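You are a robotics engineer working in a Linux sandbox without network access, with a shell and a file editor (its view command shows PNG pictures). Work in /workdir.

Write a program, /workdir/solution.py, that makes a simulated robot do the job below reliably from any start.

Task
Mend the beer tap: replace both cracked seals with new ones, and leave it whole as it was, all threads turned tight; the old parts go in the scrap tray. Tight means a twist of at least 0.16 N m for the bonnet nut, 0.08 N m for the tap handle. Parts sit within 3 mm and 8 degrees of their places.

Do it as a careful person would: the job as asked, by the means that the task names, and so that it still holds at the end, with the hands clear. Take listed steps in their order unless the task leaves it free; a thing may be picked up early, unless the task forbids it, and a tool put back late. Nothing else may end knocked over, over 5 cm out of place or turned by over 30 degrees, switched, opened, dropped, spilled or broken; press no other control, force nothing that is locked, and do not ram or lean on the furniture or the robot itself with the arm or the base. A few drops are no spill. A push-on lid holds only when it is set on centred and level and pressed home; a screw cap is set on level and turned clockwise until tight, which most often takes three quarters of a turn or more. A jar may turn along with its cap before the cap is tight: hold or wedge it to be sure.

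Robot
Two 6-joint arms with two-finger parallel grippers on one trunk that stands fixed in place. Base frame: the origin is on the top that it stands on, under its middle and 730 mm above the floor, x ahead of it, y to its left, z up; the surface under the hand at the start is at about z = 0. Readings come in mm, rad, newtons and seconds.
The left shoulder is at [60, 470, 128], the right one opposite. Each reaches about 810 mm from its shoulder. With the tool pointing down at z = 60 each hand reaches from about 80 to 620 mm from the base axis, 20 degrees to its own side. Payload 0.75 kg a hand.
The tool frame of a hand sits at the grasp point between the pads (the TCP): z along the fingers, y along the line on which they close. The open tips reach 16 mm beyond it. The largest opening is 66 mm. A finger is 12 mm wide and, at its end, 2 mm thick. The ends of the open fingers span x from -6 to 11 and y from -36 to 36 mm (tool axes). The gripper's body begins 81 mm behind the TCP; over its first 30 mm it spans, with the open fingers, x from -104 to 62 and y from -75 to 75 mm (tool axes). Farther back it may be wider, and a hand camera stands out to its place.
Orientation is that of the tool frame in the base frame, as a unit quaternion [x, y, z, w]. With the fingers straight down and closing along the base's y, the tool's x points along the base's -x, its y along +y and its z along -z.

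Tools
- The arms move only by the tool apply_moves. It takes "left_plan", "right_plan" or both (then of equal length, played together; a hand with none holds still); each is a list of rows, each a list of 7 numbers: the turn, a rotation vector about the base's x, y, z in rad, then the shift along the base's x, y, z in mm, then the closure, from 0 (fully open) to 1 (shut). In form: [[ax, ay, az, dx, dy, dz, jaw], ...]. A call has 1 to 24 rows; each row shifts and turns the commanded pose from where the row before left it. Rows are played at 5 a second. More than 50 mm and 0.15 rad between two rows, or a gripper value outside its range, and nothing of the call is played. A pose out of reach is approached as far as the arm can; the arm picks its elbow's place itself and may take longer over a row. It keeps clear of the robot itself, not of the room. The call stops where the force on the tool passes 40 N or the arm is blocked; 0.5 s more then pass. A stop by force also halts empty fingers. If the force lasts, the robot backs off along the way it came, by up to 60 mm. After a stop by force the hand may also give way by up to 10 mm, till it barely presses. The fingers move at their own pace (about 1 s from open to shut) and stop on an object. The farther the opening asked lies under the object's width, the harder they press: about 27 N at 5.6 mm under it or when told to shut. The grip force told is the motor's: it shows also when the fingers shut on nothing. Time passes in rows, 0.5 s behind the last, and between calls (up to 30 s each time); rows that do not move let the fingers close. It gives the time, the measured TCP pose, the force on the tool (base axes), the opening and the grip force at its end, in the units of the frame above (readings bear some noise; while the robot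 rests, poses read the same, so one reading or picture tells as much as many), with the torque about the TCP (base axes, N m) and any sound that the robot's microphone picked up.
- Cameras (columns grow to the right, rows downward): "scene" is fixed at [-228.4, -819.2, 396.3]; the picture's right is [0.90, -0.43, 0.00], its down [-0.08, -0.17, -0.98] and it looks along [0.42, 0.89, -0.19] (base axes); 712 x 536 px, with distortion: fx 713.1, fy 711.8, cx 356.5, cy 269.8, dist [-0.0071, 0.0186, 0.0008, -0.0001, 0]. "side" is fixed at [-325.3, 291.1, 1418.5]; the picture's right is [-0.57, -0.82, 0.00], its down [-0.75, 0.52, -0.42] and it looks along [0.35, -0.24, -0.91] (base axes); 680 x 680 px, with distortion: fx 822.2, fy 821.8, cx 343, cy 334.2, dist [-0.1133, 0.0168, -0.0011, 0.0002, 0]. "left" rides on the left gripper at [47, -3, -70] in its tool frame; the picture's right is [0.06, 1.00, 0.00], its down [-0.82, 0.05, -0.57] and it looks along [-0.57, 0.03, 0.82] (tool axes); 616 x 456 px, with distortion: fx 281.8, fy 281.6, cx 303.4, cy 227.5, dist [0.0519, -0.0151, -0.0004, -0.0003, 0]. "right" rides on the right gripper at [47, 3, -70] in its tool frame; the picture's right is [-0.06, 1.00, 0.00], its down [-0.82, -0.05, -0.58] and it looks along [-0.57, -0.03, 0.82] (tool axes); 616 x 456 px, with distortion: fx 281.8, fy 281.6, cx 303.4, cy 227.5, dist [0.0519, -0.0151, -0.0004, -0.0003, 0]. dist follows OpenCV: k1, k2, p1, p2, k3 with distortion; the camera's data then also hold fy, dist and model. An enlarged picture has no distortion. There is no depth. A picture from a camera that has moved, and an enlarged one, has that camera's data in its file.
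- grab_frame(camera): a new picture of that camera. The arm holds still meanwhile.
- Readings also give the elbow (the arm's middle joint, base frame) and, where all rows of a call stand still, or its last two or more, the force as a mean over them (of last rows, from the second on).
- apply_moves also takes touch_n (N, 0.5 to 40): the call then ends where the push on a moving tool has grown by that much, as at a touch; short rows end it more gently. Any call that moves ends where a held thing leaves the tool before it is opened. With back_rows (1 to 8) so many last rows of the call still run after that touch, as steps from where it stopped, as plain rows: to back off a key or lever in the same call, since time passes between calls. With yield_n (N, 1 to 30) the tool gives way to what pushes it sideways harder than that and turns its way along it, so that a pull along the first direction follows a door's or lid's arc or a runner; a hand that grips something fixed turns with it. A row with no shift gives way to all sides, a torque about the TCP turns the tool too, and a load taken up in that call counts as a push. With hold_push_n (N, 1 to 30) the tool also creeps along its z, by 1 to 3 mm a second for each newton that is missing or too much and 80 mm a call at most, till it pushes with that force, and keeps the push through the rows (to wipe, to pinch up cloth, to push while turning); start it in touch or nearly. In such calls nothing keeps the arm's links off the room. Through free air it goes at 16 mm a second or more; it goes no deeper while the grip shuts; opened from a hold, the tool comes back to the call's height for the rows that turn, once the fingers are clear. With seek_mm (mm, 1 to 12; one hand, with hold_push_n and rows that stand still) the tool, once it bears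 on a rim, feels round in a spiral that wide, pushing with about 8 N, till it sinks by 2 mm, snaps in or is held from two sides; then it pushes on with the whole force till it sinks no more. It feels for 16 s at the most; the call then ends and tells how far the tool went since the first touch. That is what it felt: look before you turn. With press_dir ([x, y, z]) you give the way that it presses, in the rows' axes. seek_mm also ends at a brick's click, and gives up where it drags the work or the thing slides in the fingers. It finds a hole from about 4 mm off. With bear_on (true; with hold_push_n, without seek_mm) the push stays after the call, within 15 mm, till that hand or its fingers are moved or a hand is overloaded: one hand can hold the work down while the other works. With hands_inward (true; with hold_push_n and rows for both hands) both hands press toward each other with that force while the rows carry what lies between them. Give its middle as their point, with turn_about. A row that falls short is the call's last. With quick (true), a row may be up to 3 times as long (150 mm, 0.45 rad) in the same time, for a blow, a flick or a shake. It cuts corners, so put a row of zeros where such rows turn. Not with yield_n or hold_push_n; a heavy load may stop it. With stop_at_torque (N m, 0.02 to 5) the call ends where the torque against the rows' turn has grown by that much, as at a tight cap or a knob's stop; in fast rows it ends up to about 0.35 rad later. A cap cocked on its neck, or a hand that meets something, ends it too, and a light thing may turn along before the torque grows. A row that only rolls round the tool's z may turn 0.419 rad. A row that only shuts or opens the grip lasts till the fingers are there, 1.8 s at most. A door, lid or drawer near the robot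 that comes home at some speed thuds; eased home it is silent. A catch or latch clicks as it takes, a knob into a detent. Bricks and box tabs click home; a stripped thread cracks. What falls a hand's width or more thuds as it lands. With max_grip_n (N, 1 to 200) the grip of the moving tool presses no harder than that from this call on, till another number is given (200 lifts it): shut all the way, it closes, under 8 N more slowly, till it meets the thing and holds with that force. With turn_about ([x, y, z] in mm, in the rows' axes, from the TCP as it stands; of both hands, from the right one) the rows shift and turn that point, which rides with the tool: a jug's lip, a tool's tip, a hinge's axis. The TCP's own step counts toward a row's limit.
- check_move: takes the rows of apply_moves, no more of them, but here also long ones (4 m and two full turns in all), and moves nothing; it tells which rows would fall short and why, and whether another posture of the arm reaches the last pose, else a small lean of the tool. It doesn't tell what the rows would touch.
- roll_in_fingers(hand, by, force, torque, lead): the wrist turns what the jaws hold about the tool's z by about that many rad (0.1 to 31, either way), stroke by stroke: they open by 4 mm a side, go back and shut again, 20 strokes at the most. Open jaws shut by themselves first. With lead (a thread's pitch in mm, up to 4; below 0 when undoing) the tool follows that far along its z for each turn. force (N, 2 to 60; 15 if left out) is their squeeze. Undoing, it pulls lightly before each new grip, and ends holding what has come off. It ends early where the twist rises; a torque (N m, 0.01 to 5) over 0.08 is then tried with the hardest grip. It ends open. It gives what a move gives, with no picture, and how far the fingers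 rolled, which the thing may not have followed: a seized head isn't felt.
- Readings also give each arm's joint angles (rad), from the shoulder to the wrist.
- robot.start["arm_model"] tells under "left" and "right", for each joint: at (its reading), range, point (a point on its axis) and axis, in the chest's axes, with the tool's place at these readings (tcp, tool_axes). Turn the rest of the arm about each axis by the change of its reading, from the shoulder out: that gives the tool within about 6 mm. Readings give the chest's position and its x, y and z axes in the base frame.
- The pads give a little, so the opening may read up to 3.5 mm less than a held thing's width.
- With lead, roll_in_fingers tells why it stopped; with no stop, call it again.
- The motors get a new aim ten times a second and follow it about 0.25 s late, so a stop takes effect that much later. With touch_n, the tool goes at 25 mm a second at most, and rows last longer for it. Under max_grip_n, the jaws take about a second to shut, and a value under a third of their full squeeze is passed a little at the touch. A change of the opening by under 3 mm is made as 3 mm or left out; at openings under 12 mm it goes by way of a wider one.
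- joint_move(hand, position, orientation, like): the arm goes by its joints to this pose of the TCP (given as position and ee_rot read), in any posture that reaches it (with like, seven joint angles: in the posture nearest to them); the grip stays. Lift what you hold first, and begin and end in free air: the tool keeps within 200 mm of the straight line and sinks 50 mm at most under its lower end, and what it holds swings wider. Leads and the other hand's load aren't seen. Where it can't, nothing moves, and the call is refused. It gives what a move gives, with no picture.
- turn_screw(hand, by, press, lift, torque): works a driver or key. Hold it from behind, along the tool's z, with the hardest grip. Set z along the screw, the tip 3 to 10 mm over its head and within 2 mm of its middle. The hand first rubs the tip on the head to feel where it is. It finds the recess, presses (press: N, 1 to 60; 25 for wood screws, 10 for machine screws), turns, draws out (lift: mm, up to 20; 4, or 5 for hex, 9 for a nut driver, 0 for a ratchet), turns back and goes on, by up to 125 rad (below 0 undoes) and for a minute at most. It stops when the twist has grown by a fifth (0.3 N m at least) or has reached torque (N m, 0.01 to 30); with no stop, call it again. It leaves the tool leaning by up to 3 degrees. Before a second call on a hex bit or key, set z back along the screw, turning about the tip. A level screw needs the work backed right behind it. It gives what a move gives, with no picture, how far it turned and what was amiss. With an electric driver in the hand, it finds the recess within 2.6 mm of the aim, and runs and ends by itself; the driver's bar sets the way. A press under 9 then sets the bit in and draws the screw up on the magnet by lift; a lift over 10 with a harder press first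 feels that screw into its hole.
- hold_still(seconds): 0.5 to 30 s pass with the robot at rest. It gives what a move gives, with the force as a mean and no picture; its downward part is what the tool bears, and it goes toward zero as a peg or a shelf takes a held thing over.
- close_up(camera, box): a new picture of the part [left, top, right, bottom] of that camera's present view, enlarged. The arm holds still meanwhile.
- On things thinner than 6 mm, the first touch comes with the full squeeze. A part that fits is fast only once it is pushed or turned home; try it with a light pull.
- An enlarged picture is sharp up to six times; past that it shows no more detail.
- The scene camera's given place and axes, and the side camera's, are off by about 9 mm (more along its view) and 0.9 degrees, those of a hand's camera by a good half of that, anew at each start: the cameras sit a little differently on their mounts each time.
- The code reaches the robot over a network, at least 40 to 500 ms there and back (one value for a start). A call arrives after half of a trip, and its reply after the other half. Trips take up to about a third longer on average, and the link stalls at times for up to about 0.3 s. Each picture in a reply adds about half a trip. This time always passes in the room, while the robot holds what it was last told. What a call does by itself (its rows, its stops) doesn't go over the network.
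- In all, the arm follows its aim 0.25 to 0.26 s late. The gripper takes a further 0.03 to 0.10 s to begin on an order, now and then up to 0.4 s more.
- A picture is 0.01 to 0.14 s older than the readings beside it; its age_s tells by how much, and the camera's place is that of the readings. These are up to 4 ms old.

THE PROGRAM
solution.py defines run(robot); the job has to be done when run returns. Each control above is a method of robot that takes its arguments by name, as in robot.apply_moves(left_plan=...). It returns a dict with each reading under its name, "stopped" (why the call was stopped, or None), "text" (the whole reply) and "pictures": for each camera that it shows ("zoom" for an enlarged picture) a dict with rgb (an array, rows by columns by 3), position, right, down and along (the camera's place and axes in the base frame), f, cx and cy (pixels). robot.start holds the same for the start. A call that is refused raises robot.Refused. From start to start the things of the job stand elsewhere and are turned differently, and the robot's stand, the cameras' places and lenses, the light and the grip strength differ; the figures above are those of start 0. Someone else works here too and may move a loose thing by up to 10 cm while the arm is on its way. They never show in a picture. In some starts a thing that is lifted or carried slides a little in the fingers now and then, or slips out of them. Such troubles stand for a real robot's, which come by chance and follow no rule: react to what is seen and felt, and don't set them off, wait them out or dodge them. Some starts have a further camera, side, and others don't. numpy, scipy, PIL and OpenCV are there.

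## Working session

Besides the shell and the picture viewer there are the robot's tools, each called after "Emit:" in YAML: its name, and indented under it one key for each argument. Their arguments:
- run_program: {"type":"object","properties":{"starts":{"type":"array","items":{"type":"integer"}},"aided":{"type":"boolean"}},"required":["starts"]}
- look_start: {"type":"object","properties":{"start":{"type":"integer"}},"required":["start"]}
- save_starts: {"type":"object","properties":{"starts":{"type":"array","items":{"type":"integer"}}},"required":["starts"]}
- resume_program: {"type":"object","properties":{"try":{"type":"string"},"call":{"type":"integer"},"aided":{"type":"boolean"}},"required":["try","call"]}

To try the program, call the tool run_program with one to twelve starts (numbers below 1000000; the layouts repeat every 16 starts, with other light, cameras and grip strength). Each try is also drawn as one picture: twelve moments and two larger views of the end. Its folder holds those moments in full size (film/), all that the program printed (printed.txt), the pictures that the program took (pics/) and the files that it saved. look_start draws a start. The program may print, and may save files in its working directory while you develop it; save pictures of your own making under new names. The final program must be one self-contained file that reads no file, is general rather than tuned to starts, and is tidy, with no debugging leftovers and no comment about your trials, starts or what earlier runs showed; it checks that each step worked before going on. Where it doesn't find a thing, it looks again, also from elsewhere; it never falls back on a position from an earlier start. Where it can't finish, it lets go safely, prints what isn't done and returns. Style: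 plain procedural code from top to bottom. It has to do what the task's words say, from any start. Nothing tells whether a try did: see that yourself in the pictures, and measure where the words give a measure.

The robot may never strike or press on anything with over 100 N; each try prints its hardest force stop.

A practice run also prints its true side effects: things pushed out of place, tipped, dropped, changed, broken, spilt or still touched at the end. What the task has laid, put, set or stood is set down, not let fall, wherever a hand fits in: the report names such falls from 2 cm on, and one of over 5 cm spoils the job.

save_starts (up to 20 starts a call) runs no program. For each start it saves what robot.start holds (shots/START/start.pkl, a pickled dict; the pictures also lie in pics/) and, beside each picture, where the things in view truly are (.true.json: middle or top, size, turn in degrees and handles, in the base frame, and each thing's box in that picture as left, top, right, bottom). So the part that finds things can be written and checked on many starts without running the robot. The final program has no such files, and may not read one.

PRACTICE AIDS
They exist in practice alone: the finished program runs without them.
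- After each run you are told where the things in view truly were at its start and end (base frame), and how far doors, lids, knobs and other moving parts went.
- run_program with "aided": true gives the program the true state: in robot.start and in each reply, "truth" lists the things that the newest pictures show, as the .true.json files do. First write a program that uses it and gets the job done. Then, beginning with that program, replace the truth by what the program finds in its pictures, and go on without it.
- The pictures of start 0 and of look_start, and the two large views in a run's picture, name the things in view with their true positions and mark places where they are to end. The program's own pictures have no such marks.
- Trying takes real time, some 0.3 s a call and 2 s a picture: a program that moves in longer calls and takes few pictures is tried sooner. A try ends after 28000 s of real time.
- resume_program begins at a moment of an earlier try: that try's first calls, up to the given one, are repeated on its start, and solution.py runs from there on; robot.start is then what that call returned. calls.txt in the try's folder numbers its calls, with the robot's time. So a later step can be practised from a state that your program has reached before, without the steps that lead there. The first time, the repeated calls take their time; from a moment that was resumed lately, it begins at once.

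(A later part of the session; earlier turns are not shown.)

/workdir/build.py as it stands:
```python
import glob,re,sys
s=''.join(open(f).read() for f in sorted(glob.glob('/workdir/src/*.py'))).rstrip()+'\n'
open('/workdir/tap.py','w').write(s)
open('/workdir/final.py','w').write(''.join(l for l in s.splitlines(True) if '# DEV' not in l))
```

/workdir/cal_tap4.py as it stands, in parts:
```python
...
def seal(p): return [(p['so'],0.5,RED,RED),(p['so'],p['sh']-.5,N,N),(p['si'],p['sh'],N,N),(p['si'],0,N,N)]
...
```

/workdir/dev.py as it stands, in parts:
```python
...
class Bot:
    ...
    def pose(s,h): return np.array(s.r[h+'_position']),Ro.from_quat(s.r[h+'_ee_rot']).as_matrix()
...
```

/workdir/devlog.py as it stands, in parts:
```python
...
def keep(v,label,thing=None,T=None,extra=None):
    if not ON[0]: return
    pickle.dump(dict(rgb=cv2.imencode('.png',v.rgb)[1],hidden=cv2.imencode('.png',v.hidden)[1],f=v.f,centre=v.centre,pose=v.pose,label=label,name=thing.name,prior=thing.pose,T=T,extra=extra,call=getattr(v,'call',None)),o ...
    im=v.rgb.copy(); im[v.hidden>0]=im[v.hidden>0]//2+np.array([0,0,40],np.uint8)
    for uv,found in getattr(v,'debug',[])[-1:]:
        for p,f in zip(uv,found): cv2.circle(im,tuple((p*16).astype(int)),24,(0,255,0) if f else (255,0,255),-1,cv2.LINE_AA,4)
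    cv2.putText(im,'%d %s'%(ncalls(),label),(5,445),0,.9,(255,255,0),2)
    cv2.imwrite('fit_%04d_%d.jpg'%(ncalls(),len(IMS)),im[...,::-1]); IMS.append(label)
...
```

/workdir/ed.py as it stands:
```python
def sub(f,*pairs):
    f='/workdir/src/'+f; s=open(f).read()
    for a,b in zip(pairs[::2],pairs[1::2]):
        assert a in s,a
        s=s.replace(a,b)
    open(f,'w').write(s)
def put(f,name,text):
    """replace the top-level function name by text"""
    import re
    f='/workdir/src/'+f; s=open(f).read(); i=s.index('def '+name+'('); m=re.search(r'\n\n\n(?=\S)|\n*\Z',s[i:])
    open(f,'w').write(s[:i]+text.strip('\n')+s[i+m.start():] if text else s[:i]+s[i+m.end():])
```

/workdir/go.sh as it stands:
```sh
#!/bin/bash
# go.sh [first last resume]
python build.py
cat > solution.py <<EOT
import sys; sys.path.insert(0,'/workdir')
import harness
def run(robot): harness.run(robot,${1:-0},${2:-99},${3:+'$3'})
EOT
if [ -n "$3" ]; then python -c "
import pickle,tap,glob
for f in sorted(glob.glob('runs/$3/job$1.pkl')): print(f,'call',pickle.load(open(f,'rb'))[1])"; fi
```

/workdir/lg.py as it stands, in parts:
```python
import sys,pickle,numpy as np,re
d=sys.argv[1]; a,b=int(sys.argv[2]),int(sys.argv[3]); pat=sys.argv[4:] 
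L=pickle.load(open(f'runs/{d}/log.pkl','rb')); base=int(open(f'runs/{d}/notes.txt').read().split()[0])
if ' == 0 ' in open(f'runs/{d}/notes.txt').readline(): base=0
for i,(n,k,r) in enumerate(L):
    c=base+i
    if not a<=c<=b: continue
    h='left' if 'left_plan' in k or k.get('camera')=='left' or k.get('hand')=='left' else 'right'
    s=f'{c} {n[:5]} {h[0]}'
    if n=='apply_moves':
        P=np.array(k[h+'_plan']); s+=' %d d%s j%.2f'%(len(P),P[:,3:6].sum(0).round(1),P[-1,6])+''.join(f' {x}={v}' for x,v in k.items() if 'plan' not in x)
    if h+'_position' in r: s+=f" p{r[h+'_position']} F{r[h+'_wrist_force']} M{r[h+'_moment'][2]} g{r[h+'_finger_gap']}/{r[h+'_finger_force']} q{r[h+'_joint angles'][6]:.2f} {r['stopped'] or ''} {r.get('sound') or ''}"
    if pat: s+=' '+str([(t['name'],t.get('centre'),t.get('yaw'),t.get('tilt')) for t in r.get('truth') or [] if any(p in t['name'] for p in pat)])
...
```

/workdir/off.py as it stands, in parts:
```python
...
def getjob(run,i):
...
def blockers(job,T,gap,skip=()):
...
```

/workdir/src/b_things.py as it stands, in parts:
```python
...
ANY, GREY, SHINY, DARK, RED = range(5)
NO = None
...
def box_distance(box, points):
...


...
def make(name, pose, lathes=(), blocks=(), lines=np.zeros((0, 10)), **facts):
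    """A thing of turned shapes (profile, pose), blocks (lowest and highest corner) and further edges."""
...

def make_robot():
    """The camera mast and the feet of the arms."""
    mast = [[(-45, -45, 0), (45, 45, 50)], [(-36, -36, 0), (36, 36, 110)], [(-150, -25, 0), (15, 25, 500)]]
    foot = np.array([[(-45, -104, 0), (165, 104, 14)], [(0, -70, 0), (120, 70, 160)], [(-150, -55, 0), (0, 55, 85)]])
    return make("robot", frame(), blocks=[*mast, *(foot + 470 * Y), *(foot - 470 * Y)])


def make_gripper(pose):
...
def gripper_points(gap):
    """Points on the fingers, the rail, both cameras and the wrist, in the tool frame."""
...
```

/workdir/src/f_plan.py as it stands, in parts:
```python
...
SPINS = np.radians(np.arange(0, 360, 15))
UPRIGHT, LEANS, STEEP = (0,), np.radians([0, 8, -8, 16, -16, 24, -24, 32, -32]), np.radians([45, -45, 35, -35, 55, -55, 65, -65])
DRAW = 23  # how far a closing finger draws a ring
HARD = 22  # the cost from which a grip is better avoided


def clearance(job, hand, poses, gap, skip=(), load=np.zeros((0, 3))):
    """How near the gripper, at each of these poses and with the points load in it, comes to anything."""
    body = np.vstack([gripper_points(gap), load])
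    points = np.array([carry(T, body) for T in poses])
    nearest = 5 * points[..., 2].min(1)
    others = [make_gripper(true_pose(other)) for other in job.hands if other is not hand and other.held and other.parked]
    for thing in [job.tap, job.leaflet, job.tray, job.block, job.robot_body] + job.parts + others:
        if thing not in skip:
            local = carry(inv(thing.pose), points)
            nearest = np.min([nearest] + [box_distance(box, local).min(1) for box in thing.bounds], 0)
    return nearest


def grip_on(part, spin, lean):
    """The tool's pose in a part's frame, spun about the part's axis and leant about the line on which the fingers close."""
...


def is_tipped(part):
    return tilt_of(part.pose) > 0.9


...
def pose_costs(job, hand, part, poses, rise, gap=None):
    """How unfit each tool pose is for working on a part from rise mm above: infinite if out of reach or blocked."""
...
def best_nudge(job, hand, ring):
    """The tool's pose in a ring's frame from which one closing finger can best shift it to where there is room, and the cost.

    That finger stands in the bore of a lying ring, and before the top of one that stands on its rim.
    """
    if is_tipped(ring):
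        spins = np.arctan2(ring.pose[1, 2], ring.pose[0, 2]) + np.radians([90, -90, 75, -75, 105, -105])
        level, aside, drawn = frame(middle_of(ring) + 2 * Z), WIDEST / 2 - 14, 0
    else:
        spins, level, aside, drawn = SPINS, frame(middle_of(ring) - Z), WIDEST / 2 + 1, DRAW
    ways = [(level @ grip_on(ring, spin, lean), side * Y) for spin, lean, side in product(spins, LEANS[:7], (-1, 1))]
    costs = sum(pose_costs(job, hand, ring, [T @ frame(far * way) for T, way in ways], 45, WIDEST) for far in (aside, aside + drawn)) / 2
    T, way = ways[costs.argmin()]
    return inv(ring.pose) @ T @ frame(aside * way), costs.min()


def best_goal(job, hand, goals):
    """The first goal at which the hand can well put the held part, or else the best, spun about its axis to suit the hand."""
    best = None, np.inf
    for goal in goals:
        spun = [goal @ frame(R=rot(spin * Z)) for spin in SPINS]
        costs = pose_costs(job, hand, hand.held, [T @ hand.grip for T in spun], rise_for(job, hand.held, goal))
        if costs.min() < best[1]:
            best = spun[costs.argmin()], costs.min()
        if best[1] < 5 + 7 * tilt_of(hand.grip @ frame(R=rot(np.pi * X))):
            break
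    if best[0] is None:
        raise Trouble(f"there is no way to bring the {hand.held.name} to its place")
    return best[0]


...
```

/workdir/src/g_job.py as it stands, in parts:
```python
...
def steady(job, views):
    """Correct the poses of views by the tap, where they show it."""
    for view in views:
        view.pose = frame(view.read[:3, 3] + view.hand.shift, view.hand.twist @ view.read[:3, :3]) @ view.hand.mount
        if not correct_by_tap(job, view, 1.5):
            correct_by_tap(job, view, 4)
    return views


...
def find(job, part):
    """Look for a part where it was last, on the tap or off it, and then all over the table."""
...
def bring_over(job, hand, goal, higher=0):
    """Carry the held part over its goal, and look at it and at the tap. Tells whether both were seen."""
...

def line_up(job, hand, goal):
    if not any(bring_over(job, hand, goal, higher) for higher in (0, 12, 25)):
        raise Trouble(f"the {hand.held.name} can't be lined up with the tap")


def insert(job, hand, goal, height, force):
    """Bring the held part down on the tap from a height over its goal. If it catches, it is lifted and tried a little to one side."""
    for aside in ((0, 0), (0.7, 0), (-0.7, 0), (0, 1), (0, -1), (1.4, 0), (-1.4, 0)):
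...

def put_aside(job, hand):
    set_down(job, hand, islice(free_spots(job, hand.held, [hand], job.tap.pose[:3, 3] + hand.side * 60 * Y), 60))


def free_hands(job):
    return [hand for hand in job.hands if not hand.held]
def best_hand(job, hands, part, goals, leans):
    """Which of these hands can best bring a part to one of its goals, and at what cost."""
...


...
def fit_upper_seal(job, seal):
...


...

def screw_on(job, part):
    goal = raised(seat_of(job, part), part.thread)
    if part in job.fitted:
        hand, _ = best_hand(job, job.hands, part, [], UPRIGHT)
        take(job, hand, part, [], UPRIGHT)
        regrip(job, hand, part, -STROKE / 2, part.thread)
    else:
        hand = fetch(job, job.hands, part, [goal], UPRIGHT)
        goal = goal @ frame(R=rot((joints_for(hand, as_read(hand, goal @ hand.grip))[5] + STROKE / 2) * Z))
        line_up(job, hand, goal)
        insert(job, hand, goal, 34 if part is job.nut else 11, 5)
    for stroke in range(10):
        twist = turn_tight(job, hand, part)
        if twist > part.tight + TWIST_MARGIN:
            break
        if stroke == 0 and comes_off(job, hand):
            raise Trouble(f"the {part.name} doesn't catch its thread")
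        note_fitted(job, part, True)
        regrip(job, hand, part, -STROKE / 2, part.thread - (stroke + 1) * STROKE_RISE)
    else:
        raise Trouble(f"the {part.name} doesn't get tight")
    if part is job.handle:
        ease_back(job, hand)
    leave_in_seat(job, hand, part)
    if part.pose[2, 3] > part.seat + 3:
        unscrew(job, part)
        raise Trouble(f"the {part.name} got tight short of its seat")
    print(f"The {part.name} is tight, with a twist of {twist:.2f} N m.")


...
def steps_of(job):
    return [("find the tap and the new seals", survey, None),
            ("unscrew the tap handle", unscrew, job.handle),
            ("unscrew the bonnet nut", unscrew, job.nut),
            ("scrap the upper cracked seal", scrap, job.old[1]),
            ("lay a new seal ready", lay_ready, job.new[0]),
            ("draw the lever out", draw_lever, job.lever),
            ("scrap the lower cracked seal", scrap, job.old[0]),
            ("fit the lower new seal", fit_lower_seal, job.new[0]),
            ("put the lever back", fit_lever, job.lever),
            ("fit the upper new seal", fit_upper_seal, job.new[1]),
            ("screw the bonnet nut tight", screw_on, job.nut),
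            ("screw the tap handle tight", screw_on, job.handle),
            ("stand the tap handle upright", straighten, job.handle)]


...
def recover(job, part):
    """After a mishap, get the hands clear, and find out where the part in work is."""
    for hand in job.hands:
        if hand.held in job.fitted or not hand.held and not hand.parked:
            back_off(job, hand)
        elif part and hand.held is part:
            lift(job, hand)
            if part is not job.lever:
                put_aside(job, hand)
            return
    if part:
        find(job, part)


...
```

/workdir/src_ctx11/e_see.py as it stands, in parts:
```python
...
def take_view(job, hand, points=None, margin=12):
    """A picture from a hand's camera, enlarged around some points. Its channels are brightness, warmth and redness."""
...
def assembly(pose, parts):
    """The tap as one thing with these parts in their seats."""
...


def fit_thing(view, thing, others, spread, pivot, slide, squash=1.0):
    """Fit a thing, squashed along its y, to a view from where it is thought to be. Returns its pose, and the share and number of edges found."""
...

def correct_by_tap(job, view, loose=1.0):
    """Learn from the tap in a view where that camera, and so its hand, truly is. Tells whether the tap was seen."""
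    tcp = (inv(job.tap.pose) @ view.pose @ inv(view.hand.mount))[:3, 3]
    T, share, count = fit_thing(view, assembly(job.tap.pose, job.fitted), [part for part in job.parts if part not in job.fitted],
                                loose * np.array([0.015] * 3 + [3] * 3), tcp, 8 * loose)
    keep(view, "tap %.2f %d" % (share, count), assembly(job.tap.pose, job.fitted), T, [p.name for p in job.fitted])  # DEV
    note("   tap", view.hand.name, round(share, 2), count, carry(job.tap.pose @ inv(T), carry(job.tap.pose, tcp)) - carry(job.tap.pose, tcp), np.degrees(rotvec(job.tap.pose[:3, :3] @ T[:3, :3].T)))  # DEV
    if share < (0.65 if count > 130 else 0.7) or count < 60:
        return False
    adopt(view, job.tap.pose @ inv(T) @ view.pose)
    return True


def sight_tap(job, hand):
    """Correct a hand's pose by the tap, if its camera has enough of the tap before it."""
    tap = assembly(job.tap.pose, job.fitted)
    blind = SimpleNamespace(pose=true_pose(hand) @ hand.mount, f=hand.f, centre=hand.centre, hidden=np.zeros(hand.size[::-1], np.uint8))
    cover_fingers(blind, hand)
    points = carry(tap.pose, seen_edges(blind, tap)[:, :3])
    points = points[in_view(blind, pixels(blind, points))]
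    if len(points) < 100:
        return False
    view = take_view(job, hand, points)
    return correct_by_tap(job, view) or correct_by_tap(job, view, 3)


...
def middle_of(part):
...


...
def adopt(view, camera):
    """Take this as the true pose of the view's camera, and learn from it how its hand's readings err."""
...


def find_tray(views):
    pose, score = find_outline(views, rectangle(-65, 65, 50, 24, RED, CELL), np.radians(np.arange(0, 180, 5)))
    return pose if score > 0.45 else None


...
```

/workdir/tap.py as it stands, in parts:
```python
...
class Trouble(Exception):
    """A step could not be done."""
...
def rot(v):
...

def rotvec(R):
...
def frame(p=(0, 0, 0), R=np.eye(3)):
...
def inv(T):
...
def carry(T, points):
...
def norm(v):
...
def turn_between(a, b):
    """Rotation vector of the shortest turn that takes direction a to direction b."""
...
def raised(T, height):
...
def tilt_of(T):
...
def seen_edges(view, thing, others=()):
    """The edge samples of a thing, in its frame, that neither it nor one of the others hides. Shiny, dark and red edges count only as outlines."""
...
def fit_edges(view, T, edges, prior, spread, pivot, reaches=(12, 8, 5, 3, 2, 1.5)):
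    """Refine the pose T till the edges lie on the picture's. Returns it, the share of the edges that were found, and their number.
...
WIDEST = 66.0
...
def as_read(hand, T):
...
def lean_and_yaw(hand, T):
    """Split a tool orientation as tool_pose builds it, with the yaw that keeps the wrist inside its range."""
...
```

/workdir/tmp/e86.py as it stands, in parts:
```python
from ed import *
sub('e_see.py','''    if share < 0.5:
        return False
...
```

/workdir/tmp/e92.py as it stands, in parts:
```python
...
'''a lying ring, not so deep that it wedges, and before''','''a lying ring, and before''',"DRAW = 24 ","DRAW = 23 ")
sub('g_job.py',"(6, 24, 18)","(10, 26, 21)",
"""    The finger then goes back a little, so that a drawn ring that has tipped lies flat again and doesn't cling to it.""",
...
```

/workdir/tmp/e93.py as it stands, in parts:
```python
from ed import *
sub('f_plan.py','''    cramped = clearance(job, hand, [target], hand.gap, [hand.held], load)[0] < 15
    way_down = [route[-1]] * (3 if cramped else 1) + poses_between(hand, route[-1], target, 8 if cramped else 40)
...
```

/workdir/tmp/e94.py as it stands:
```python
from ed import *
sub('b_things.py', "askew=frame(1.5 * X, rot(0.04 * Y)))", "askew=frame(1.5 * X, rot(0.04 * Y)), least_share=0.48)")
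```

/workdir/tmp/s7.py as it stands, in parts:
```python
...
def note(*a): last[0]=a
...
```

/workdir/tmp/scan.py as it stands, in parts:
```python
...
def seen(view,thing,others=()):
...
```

```bash
cd /workdir && cp -r src src_ctx13a && cat > tmp/e96.py <<'EOF'
from ed import *
put('b_things.py','make_robot','''def make_robot():
    """The camera mast on its round stand, and the feet of the arms."""
    stand = [(0, 0, NO, NO), (50, 0, GREY, GREY), (50, 42, NO, NO), (0, 42, NO, NO)]
    mast = [[(-36, -36, 42), (36, 36, 62)], [(-29, -29, 42), (29, 29, 110)], [(-150, -22, 42), (15, 22, 500)]]
    foot = np.array([[(-45, -104, 0), (165, 104, 14)], [(0, -70, 0), (120, 70, 160)], [(-150, -55, 0), (0, 55, 85)]])
    return make("robot", frame(), [(stand, frame())], [*mast, *(foot + 470 * Y), *(foot - 470 * Y)])
''')
put('e_see.py','correct_by_tap','''def correct_by_tap(job, view, loose=1.0):
    """Learn from the tap in a view where that camera, and so its hand, truly is. Tells whether the tap was seen."""
    tcp = (inv(job.tap.pose) @ view.pose @ inv(view.hand.mount))[:3, 3]
    others, share, count = [part for part in job.parts if part not in job.fitted], 0, 0
    for farther, width in ((0, loose), (5, loose), (-5, loose), (10, loose), (0, 3 * loose)):
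        tap = assembly(frame(farther * view.pose[:3, 2]) @ job.tap.pose, job.fitted)
        fit = fit_thing(view, tap, others, width * np.array([0.015] * 3 + [3] * 3), tcp, 8 * width)
        if not farther and width == loose: call = view.call; T = fit[0]  # DEV
        if fit[1] > share + 0.03 and fit[2] >= 60:
            T, share, count = fit
            debug = view.debug  # DEV
        if share > 0.8:
            break
    view.call = call; view.debug = debug if count else getattr(view, "debug", [])  # DEV
    keep(view, "tap %.2f %d" % (share, count), assembly(job.tap.pose, job.fitted), T, [p.name for p in job.fitted])  # DEV
    note("   tap", view.hand.name, round(share, 2), count, farther, carry(job.tap.pose @ inv(T), carry(job.tap.pose, tcp)) - carry(job.tap.pose, tcp), np.degrees(rotvec(job.tap.pose[:3, :3] @ T[:3, :3].T)))  # DEV
    if share < 0.7:
        return False
    adopt(view, job.tap.pose @ inv(T) @ view.pose)
    return True
''')
sub('e_see.py','''    if len(points) < 100:
        return False
    view = take_view(job, hand, points)
    return correct_by_tap(job, view) or correct_by_tap(job, view, 3)
''','''    return len(points) >= 100 and correct_by_tap(job, take_view(job, hand, points))
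''',
'''def find_tray(views):''','''def place_robot(job, view):
    """The tap is placed by readings that err, so the robot stands a little off the origin: find the stand of its mast, if a view shows it."""
    edges = seen_edges(view, job.robot_body)
    fits = [fit_edges(view, frame([x, y, 0]), edges, frame(), [0.001] * 3 + [10, 10, 0.1], 0 * Z, (5, 3, 2, 1.5))
            for x, y in product(range(-16, 17, 8), repeat=2)]
    T, share, count = max(fits, key=lambda fit: fit[1])
    if share > 0.95 and count > 30:
        job.robot_body.pose = T
        note("   robot", T[:3, 3], share, count)  # DEV


def find_tray(views):''')
sub('g_job.py','''        if not correct_by_tap(job, view, 1.5):
            correct_by_tap(job, view, 4)
''','''        if correct_by_tap(job, view, 1.5):
            place_robot(job, view)
''',
'''def line_up(job, hand, goal):
    if not any(bring_over(job, hand, goal, higher) for higher in (0, 12, 25)):
        raise Trouble(f"the {hand.held.name} can't be lined up with the tap")
''','''def line_up(job, hand, goal):
    """Hold the part over its goal on the tap. One that is to be screwed must also be in line with the wrist."""
    if not any(bring_over(job, hand, goal, higher) for higher in (0, 12, 25)):
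        raise Trouble(f"the {hand.held.name} can't be lined up with the tap")
    if hand.held in (job.nut, job.handle) and grip_lean(hand) > 0.12:
        raise Trouble(f"the {hand.held.name} has swivelled in the fingers")
''',
'''def screw_on(job, part):''','''def fit_nut(job, nut):
    if nut not in job.fitted:
        fit_upper_seal(job, job.new[1])
    screw_on(job, nut)


def screw_on(job, part):''',
'("screw the bonnet nut tight", screw_on, job.nut)','("screw the bonnet nut tight", fit_nut, job.nut)',
'''                put_aside(job, hand)
            return
''','''                put_aside(job, hand)
            if part is job.nut and job.new[1] in job.fitted:
                find(job, job.new[1])
            return
''',
'''"""After a mishap, get the hands clear, and find out where the part in work is."""''',
'''"""After a mishap, get the hands clear, and find out where the part in work is, or the seal that the nut may have upset."""''')
sub('f_plan.py','''    for thing in [job.tap, job.leaflet, job.tray, job.block, job.robot_body] + job.parts + others:''',
'''    for thing in [job.tap, job.leaflet, job.tray, job.block, job.robot_body, ROBOT_AS_READ] + job.parts + others:''',
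'''HARD = 22  # the cost from which a grip is better avoided
''','''HARD = 22  # the cost from which a grip is better avoided
ROBOT_AS_READ = make_robot()  # where the robot takes its body to be, and won't let a hand go
''',
'''        spins, level, aside, drawn = SPINS, frame(middle_of(ring) - Z), WIDEST / 2 + 1, DRAW''',
'''        spins, level, aside, drawn = np.radians(np.arange(0, 360, 5)), frame(middle_of(ring) - Z), WIDEST / 2 + 1, DRAW''',
'''7 * tilt_of(hand.grip @ frame(R=rot(np.pi * X)))''','''7 * grip_lean(hand)''',
'''def is_tipped(part):''','''def grip_lean(hand):
    return norm(turn_between(-Z, hand.grip[:3, 2]))


def is_tipped(part):''')
EOF
./py tmp/e96.py && ./go.sh && python undef.py && cat > tmp/o3.py <<'EOF'
from off import *
import time
job=getjob('087_start131',9); seal=job.new[1]; hand=job.hands[0]; job.robot_body.pose=frame([5.3,14.5,0])
for p in ([84.3,18.6,0],[86,17,0],[83,20,0],[92,14,0]):
  seal.pose=frame(p); ring=seal; print(p,best_hand(job,job.hands,seal,[],LEANS)[1]); t=time.time()
  spins, level, aside, drawn = np.radians(np.arange(0,360,5)), frame(middle_of(ring) - Z), WIDEST / 2 + 1, DRAW
  ways = [(level @ grip_on(ring, spin, lean), side * Y) for spin, lean, side in product(spins, LEANS[:7], (-1, 1))]
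  costs = sum(pose_costs(job, hand, ring, [T @ frame(far * way) for T, way in ways], 45, WIDEST) for far in (aside, aside + drawn)) / 2
  for i in np.argsort(costs)[:8]:
    if costs[i]==np.inf: break
    T=ways[i][0]@frame(aside*ways[i][1])
    d=min(box_distance(b,carry(as_read(hand,raised(T,h)),gripper_points(66))).min() for b in job.robot_body.bounds for h in (0,45))
    print(round(costs[i],1),T[:3,3],np.degrees(np.r_[lean_and_yaw(hand,T)]),round(d,1),blockers(job,T,66,[seal]))
  print(time.time()-t)
EOF
./py tmp/o3.py
```

```text
unused local count in correct_by_tap
unused top set()
[84.3, 18.6, 0] inf
6.4 [87.3 52.6 23.8] [   0.   -0.    0. -190.] 12.9 [('tap2', 5.5), ('robot1', 5.8), ('robot9', 7.3)]
7.3 [90.3 52.2 23.8] [   0.   -0.    0. -195.] 12.6 [('robot1', 3.9), ('tap2', 5.6), ('robot9', 6.7)]
3.0946455001831055
[86, 17, 0] inf
6.9 [92.  50.6 23.8] [   0.   -0.    0. -195.] 14.3 [('tap2', 5.0), ('robot1', 5.8), ('tap4', 7.1)]
7.0 [89.  51.  23.8] [   0.   -0.    0. -190.] 12.9 [('tap2', 4.9), ('robot1', 5.8), ('robot2', 7.1)]
8.9 [94.9 49.9 23.8] [   0.   -0.    0. -200.] 11.7 [('robot1', 2.9), ('tap2', 5.1), ('tap4', 6.9)]
3.127061367034912
[83, 20, 0] inf
5.9 [86.  54.  23.8] [   0.   -0.    0. -190.] 13.1 [('robot1', 5.8), ('tap2', 6.2), ('robot9', 6.6)]
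8.6 [83.1 54.1 23.8] [   0.   -0.    0. -185.] 9.8 [('robot2', 2.9), ('robot1', 5.8), ('tap2', 6.1)]
8.9 [89.  53.6 23.8] [   0.   -0.    0. -195.] 11.3 [('robot1', 2.6), ('robot9', 6.2), ('tap2', 6.4)]
2.678499221801758
[92, 14, 0] inf
3.2352817058563232
```

```bash
cd /workdir && cat > tmp/e97.py <<'EOF'
from ed import *
put('e_see.py','correct_by_tap','''def correct_by_tap(job, view, loose=1.0):
    """Learn from the tap in a view where that camera, and so its hand, truly is. Tells whether the tap was seen."""
    tcp = (inv(job.tap.pose) @ view.pose @ inv(view.hand.mount))[:3, 3]
    others = [part for part in job.parts if part not in job.fitted]
    best, best_share = job.tap.pose, 0
    debug, n = [], 0  # DEV
    for farther, width in ((0, loose), (5, loose), (-5, loose), (10, loose), (0, 3 * loose)):
        tap = assembly(frame(farther * view.pose[:3, 2]) @ job.tap.pose, job.fitted)
        T, share, count = fit_thing(view, tap, others, width * np.array([0.015] * 3 + [3] * 3), tcp, 8 * width)
        if not farther and width == loose: call = view.call  # DEV
        if share > best_share + 0.03 and count >= 60:
            best, best_share = T, share
            debug, n = view.debug, count  # DEV
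        if best_share > 0.8:
            break
    view.call = call; view.debug = debug; T = best  # DEV
    keep(view, "tap %.2f %d" % (best_share, n), assembly(job.tap.pose, job.fitted), T, [p.name for p in job.fitted])  # DEV
    note("   tap", view.hand.name, round(best_share, 2), n, farther, carry(job.tap.pose @ inv(T), carry(job.tap.pose, tcp)) - carry(job.tap.pose, tcp), np.degrees(rotvec(job.tap.pose[:3, :3] @ T[:3, :3].T)))  # DEV
    if best_share < 0.7:
        return False
    adopt(view, job.tap.pose @ inv(best) @ view.pose)
    return True
''')
EOF
./py tmp/e97.py && ./go.sh && python undef.py; ./nt.sh 087_start128 488 530 'travel' | cut -c1-140; python lg.py 087_start128 496 503 nut | cut -c1-260
```

```text
unused top set()
488 loose bonnet nut 0.99 [188.1 70.1 1.3] 1 9
491 settled 0 [-0.1 0.5 -3.3] lag [0.6 1.9 0.4] [0.5 -0.1 0.0] elbow 0.71 [-0.1 -0.1 -0.1]
493 part bonnet nut 0.98 [0.0 -0.5 -0.3] [1.2 -0.3 0.0]
498 settled 4 [0.5 -0.0 0.1] lag [1.5 3.9 5.1] [1.0 -0.2 0.1] elbow 0.78 [-0.1 0.1 0.1]
500 gap 36.10
501 STOP right stopped in row 7 (right hand): the held thing left the tool; the commanded pose is now the measured one
501 TROUBLE the bonnet nut has slipped out of the fingers
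503 FIND bonnet nut
508 loose bonnet nut 0.98 [182.7 69.3 2.0] 1 9
508 ready? right 4.94
508 TAKE right bonnet nut
509 grip 5.24 [0.0 -0.0 0.0 -15.0]
513 loose bonnet nut 0.98 [183.2 69.7 0.1] 1 9
518 settled 2 [-1.5 -0.1 -2.5] lag [-0.9 -0.3 -14.0] [-0.3 0.4 0.0] elbow 0.73 [-0.5 0.2 -0.0]
520 part bonnet nut 0.98 [0.1 -0.8 -0.4] [1.3 -0.2 -0.0]
524 settled 3 [-0.4 -0.5 -1.6] lag [-0.3 -0.2 -14.0] [-0.4 0.3 0.0] elbow 0.80 [-0.5 -0.1 -0.1]
526 gap 36.90
529 in hand 0.84 1 [0.3 -0.1 28.5] [0.3 -0.1 0.0]
496 apply r 9 d[ 0.   0.3 -0.3] j0.18 p[187.0,68.4,30.6] F[1.6,8.7,2.4] M0.0 g53.9/0.1 q1.39   [('bonnet nut',[187.0,67.0,20.0],-132.0,0)]
497 apply r 9 d[-0.2 -0.2 -1.4] j0.18 p[185.2,67.4,27.2] F[4.0,12.3,1.8] M-0.03 g53.9/0.1 q1.39   [('bonnet nut',[187.0,67.0,20.0],-132.0,0)]
498 apply r 10 d[0.7 0.3 0.5] j0.18 p[186.2,68.1,28.1] F[2.7,9.5,2.1] M-0.01 g53.9/0.0 q1.39   [('bonnet nut',[187.0,67.0,20.0],-132.0,0)]
499 apply r 2 d[0. 0. 0.] j1.00 max_grip_n=30 p[186.1,68.0,28.1] F[-1.9,-9.3,0.2] M0.02 g36.1/32.7 q1.39   [('bonnet nut',[187.0,68.0,20.0],-132.0,0)]
500 apply r 2 d[0. 0. 0.] j1.00 max_grip_n=30 p[186.1,68.1,28.1] F[-0.8,-8.7,0.3] M0.03 g36.1/33.2 q1.39   [('bonnet nut',[187.0,68.0,20.0],-132.0,0)]
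501 apply r 7 d[-0.3  0.  57.8] j1.00 p[185.5,66.5,70.8] F[1.6,5.8,0.9] M-0.03 g0.0/16.4 q1.40 stopped in row 7 (right hand): the held thing left the tool; the commanded pose is now the measured one  [('bonnet nut',[182.0,67.0,20.0],-129.0,0)]
502 apply r 2 d[0. 0. 0.] j0.82 max_grip_n=200 p[185.5,66.6,70.7] F[1.3,5.4,1.6] M0.0 g12.0/0.1 q1.40   [('bonnet nut',[182.0,67.0,20.0],-129.0,0)]
503 apply r 6 d[ 1.5  4.  64. ] j0.82 p[186.2,71.0,134.9] F[-0.6,-5.8,-0.6] M0.0 g12.0/0.0 q1.40   [('bonnet nut',[182.0,67.0,20.0],-129.0,0)]
```

```bash
cd /workdir && python undef.py; ./go.sh | tail -3; cat solution.py; wc -l src/*.py final.py
```

```text
unused top set()
import sys; sys.path.insert(0,'/workdir')
import harness
def run(robot): harness.run(robot,0,99,)
    86 src/a_geom.py
   184 src/b_things.py
   111 src/c_edges.py
   189 src/d_arm.py
   423 src/e_see.py
   201 src/f_plan.py
   701 src/g_job.py
  1843 final.py
  3738 total
```

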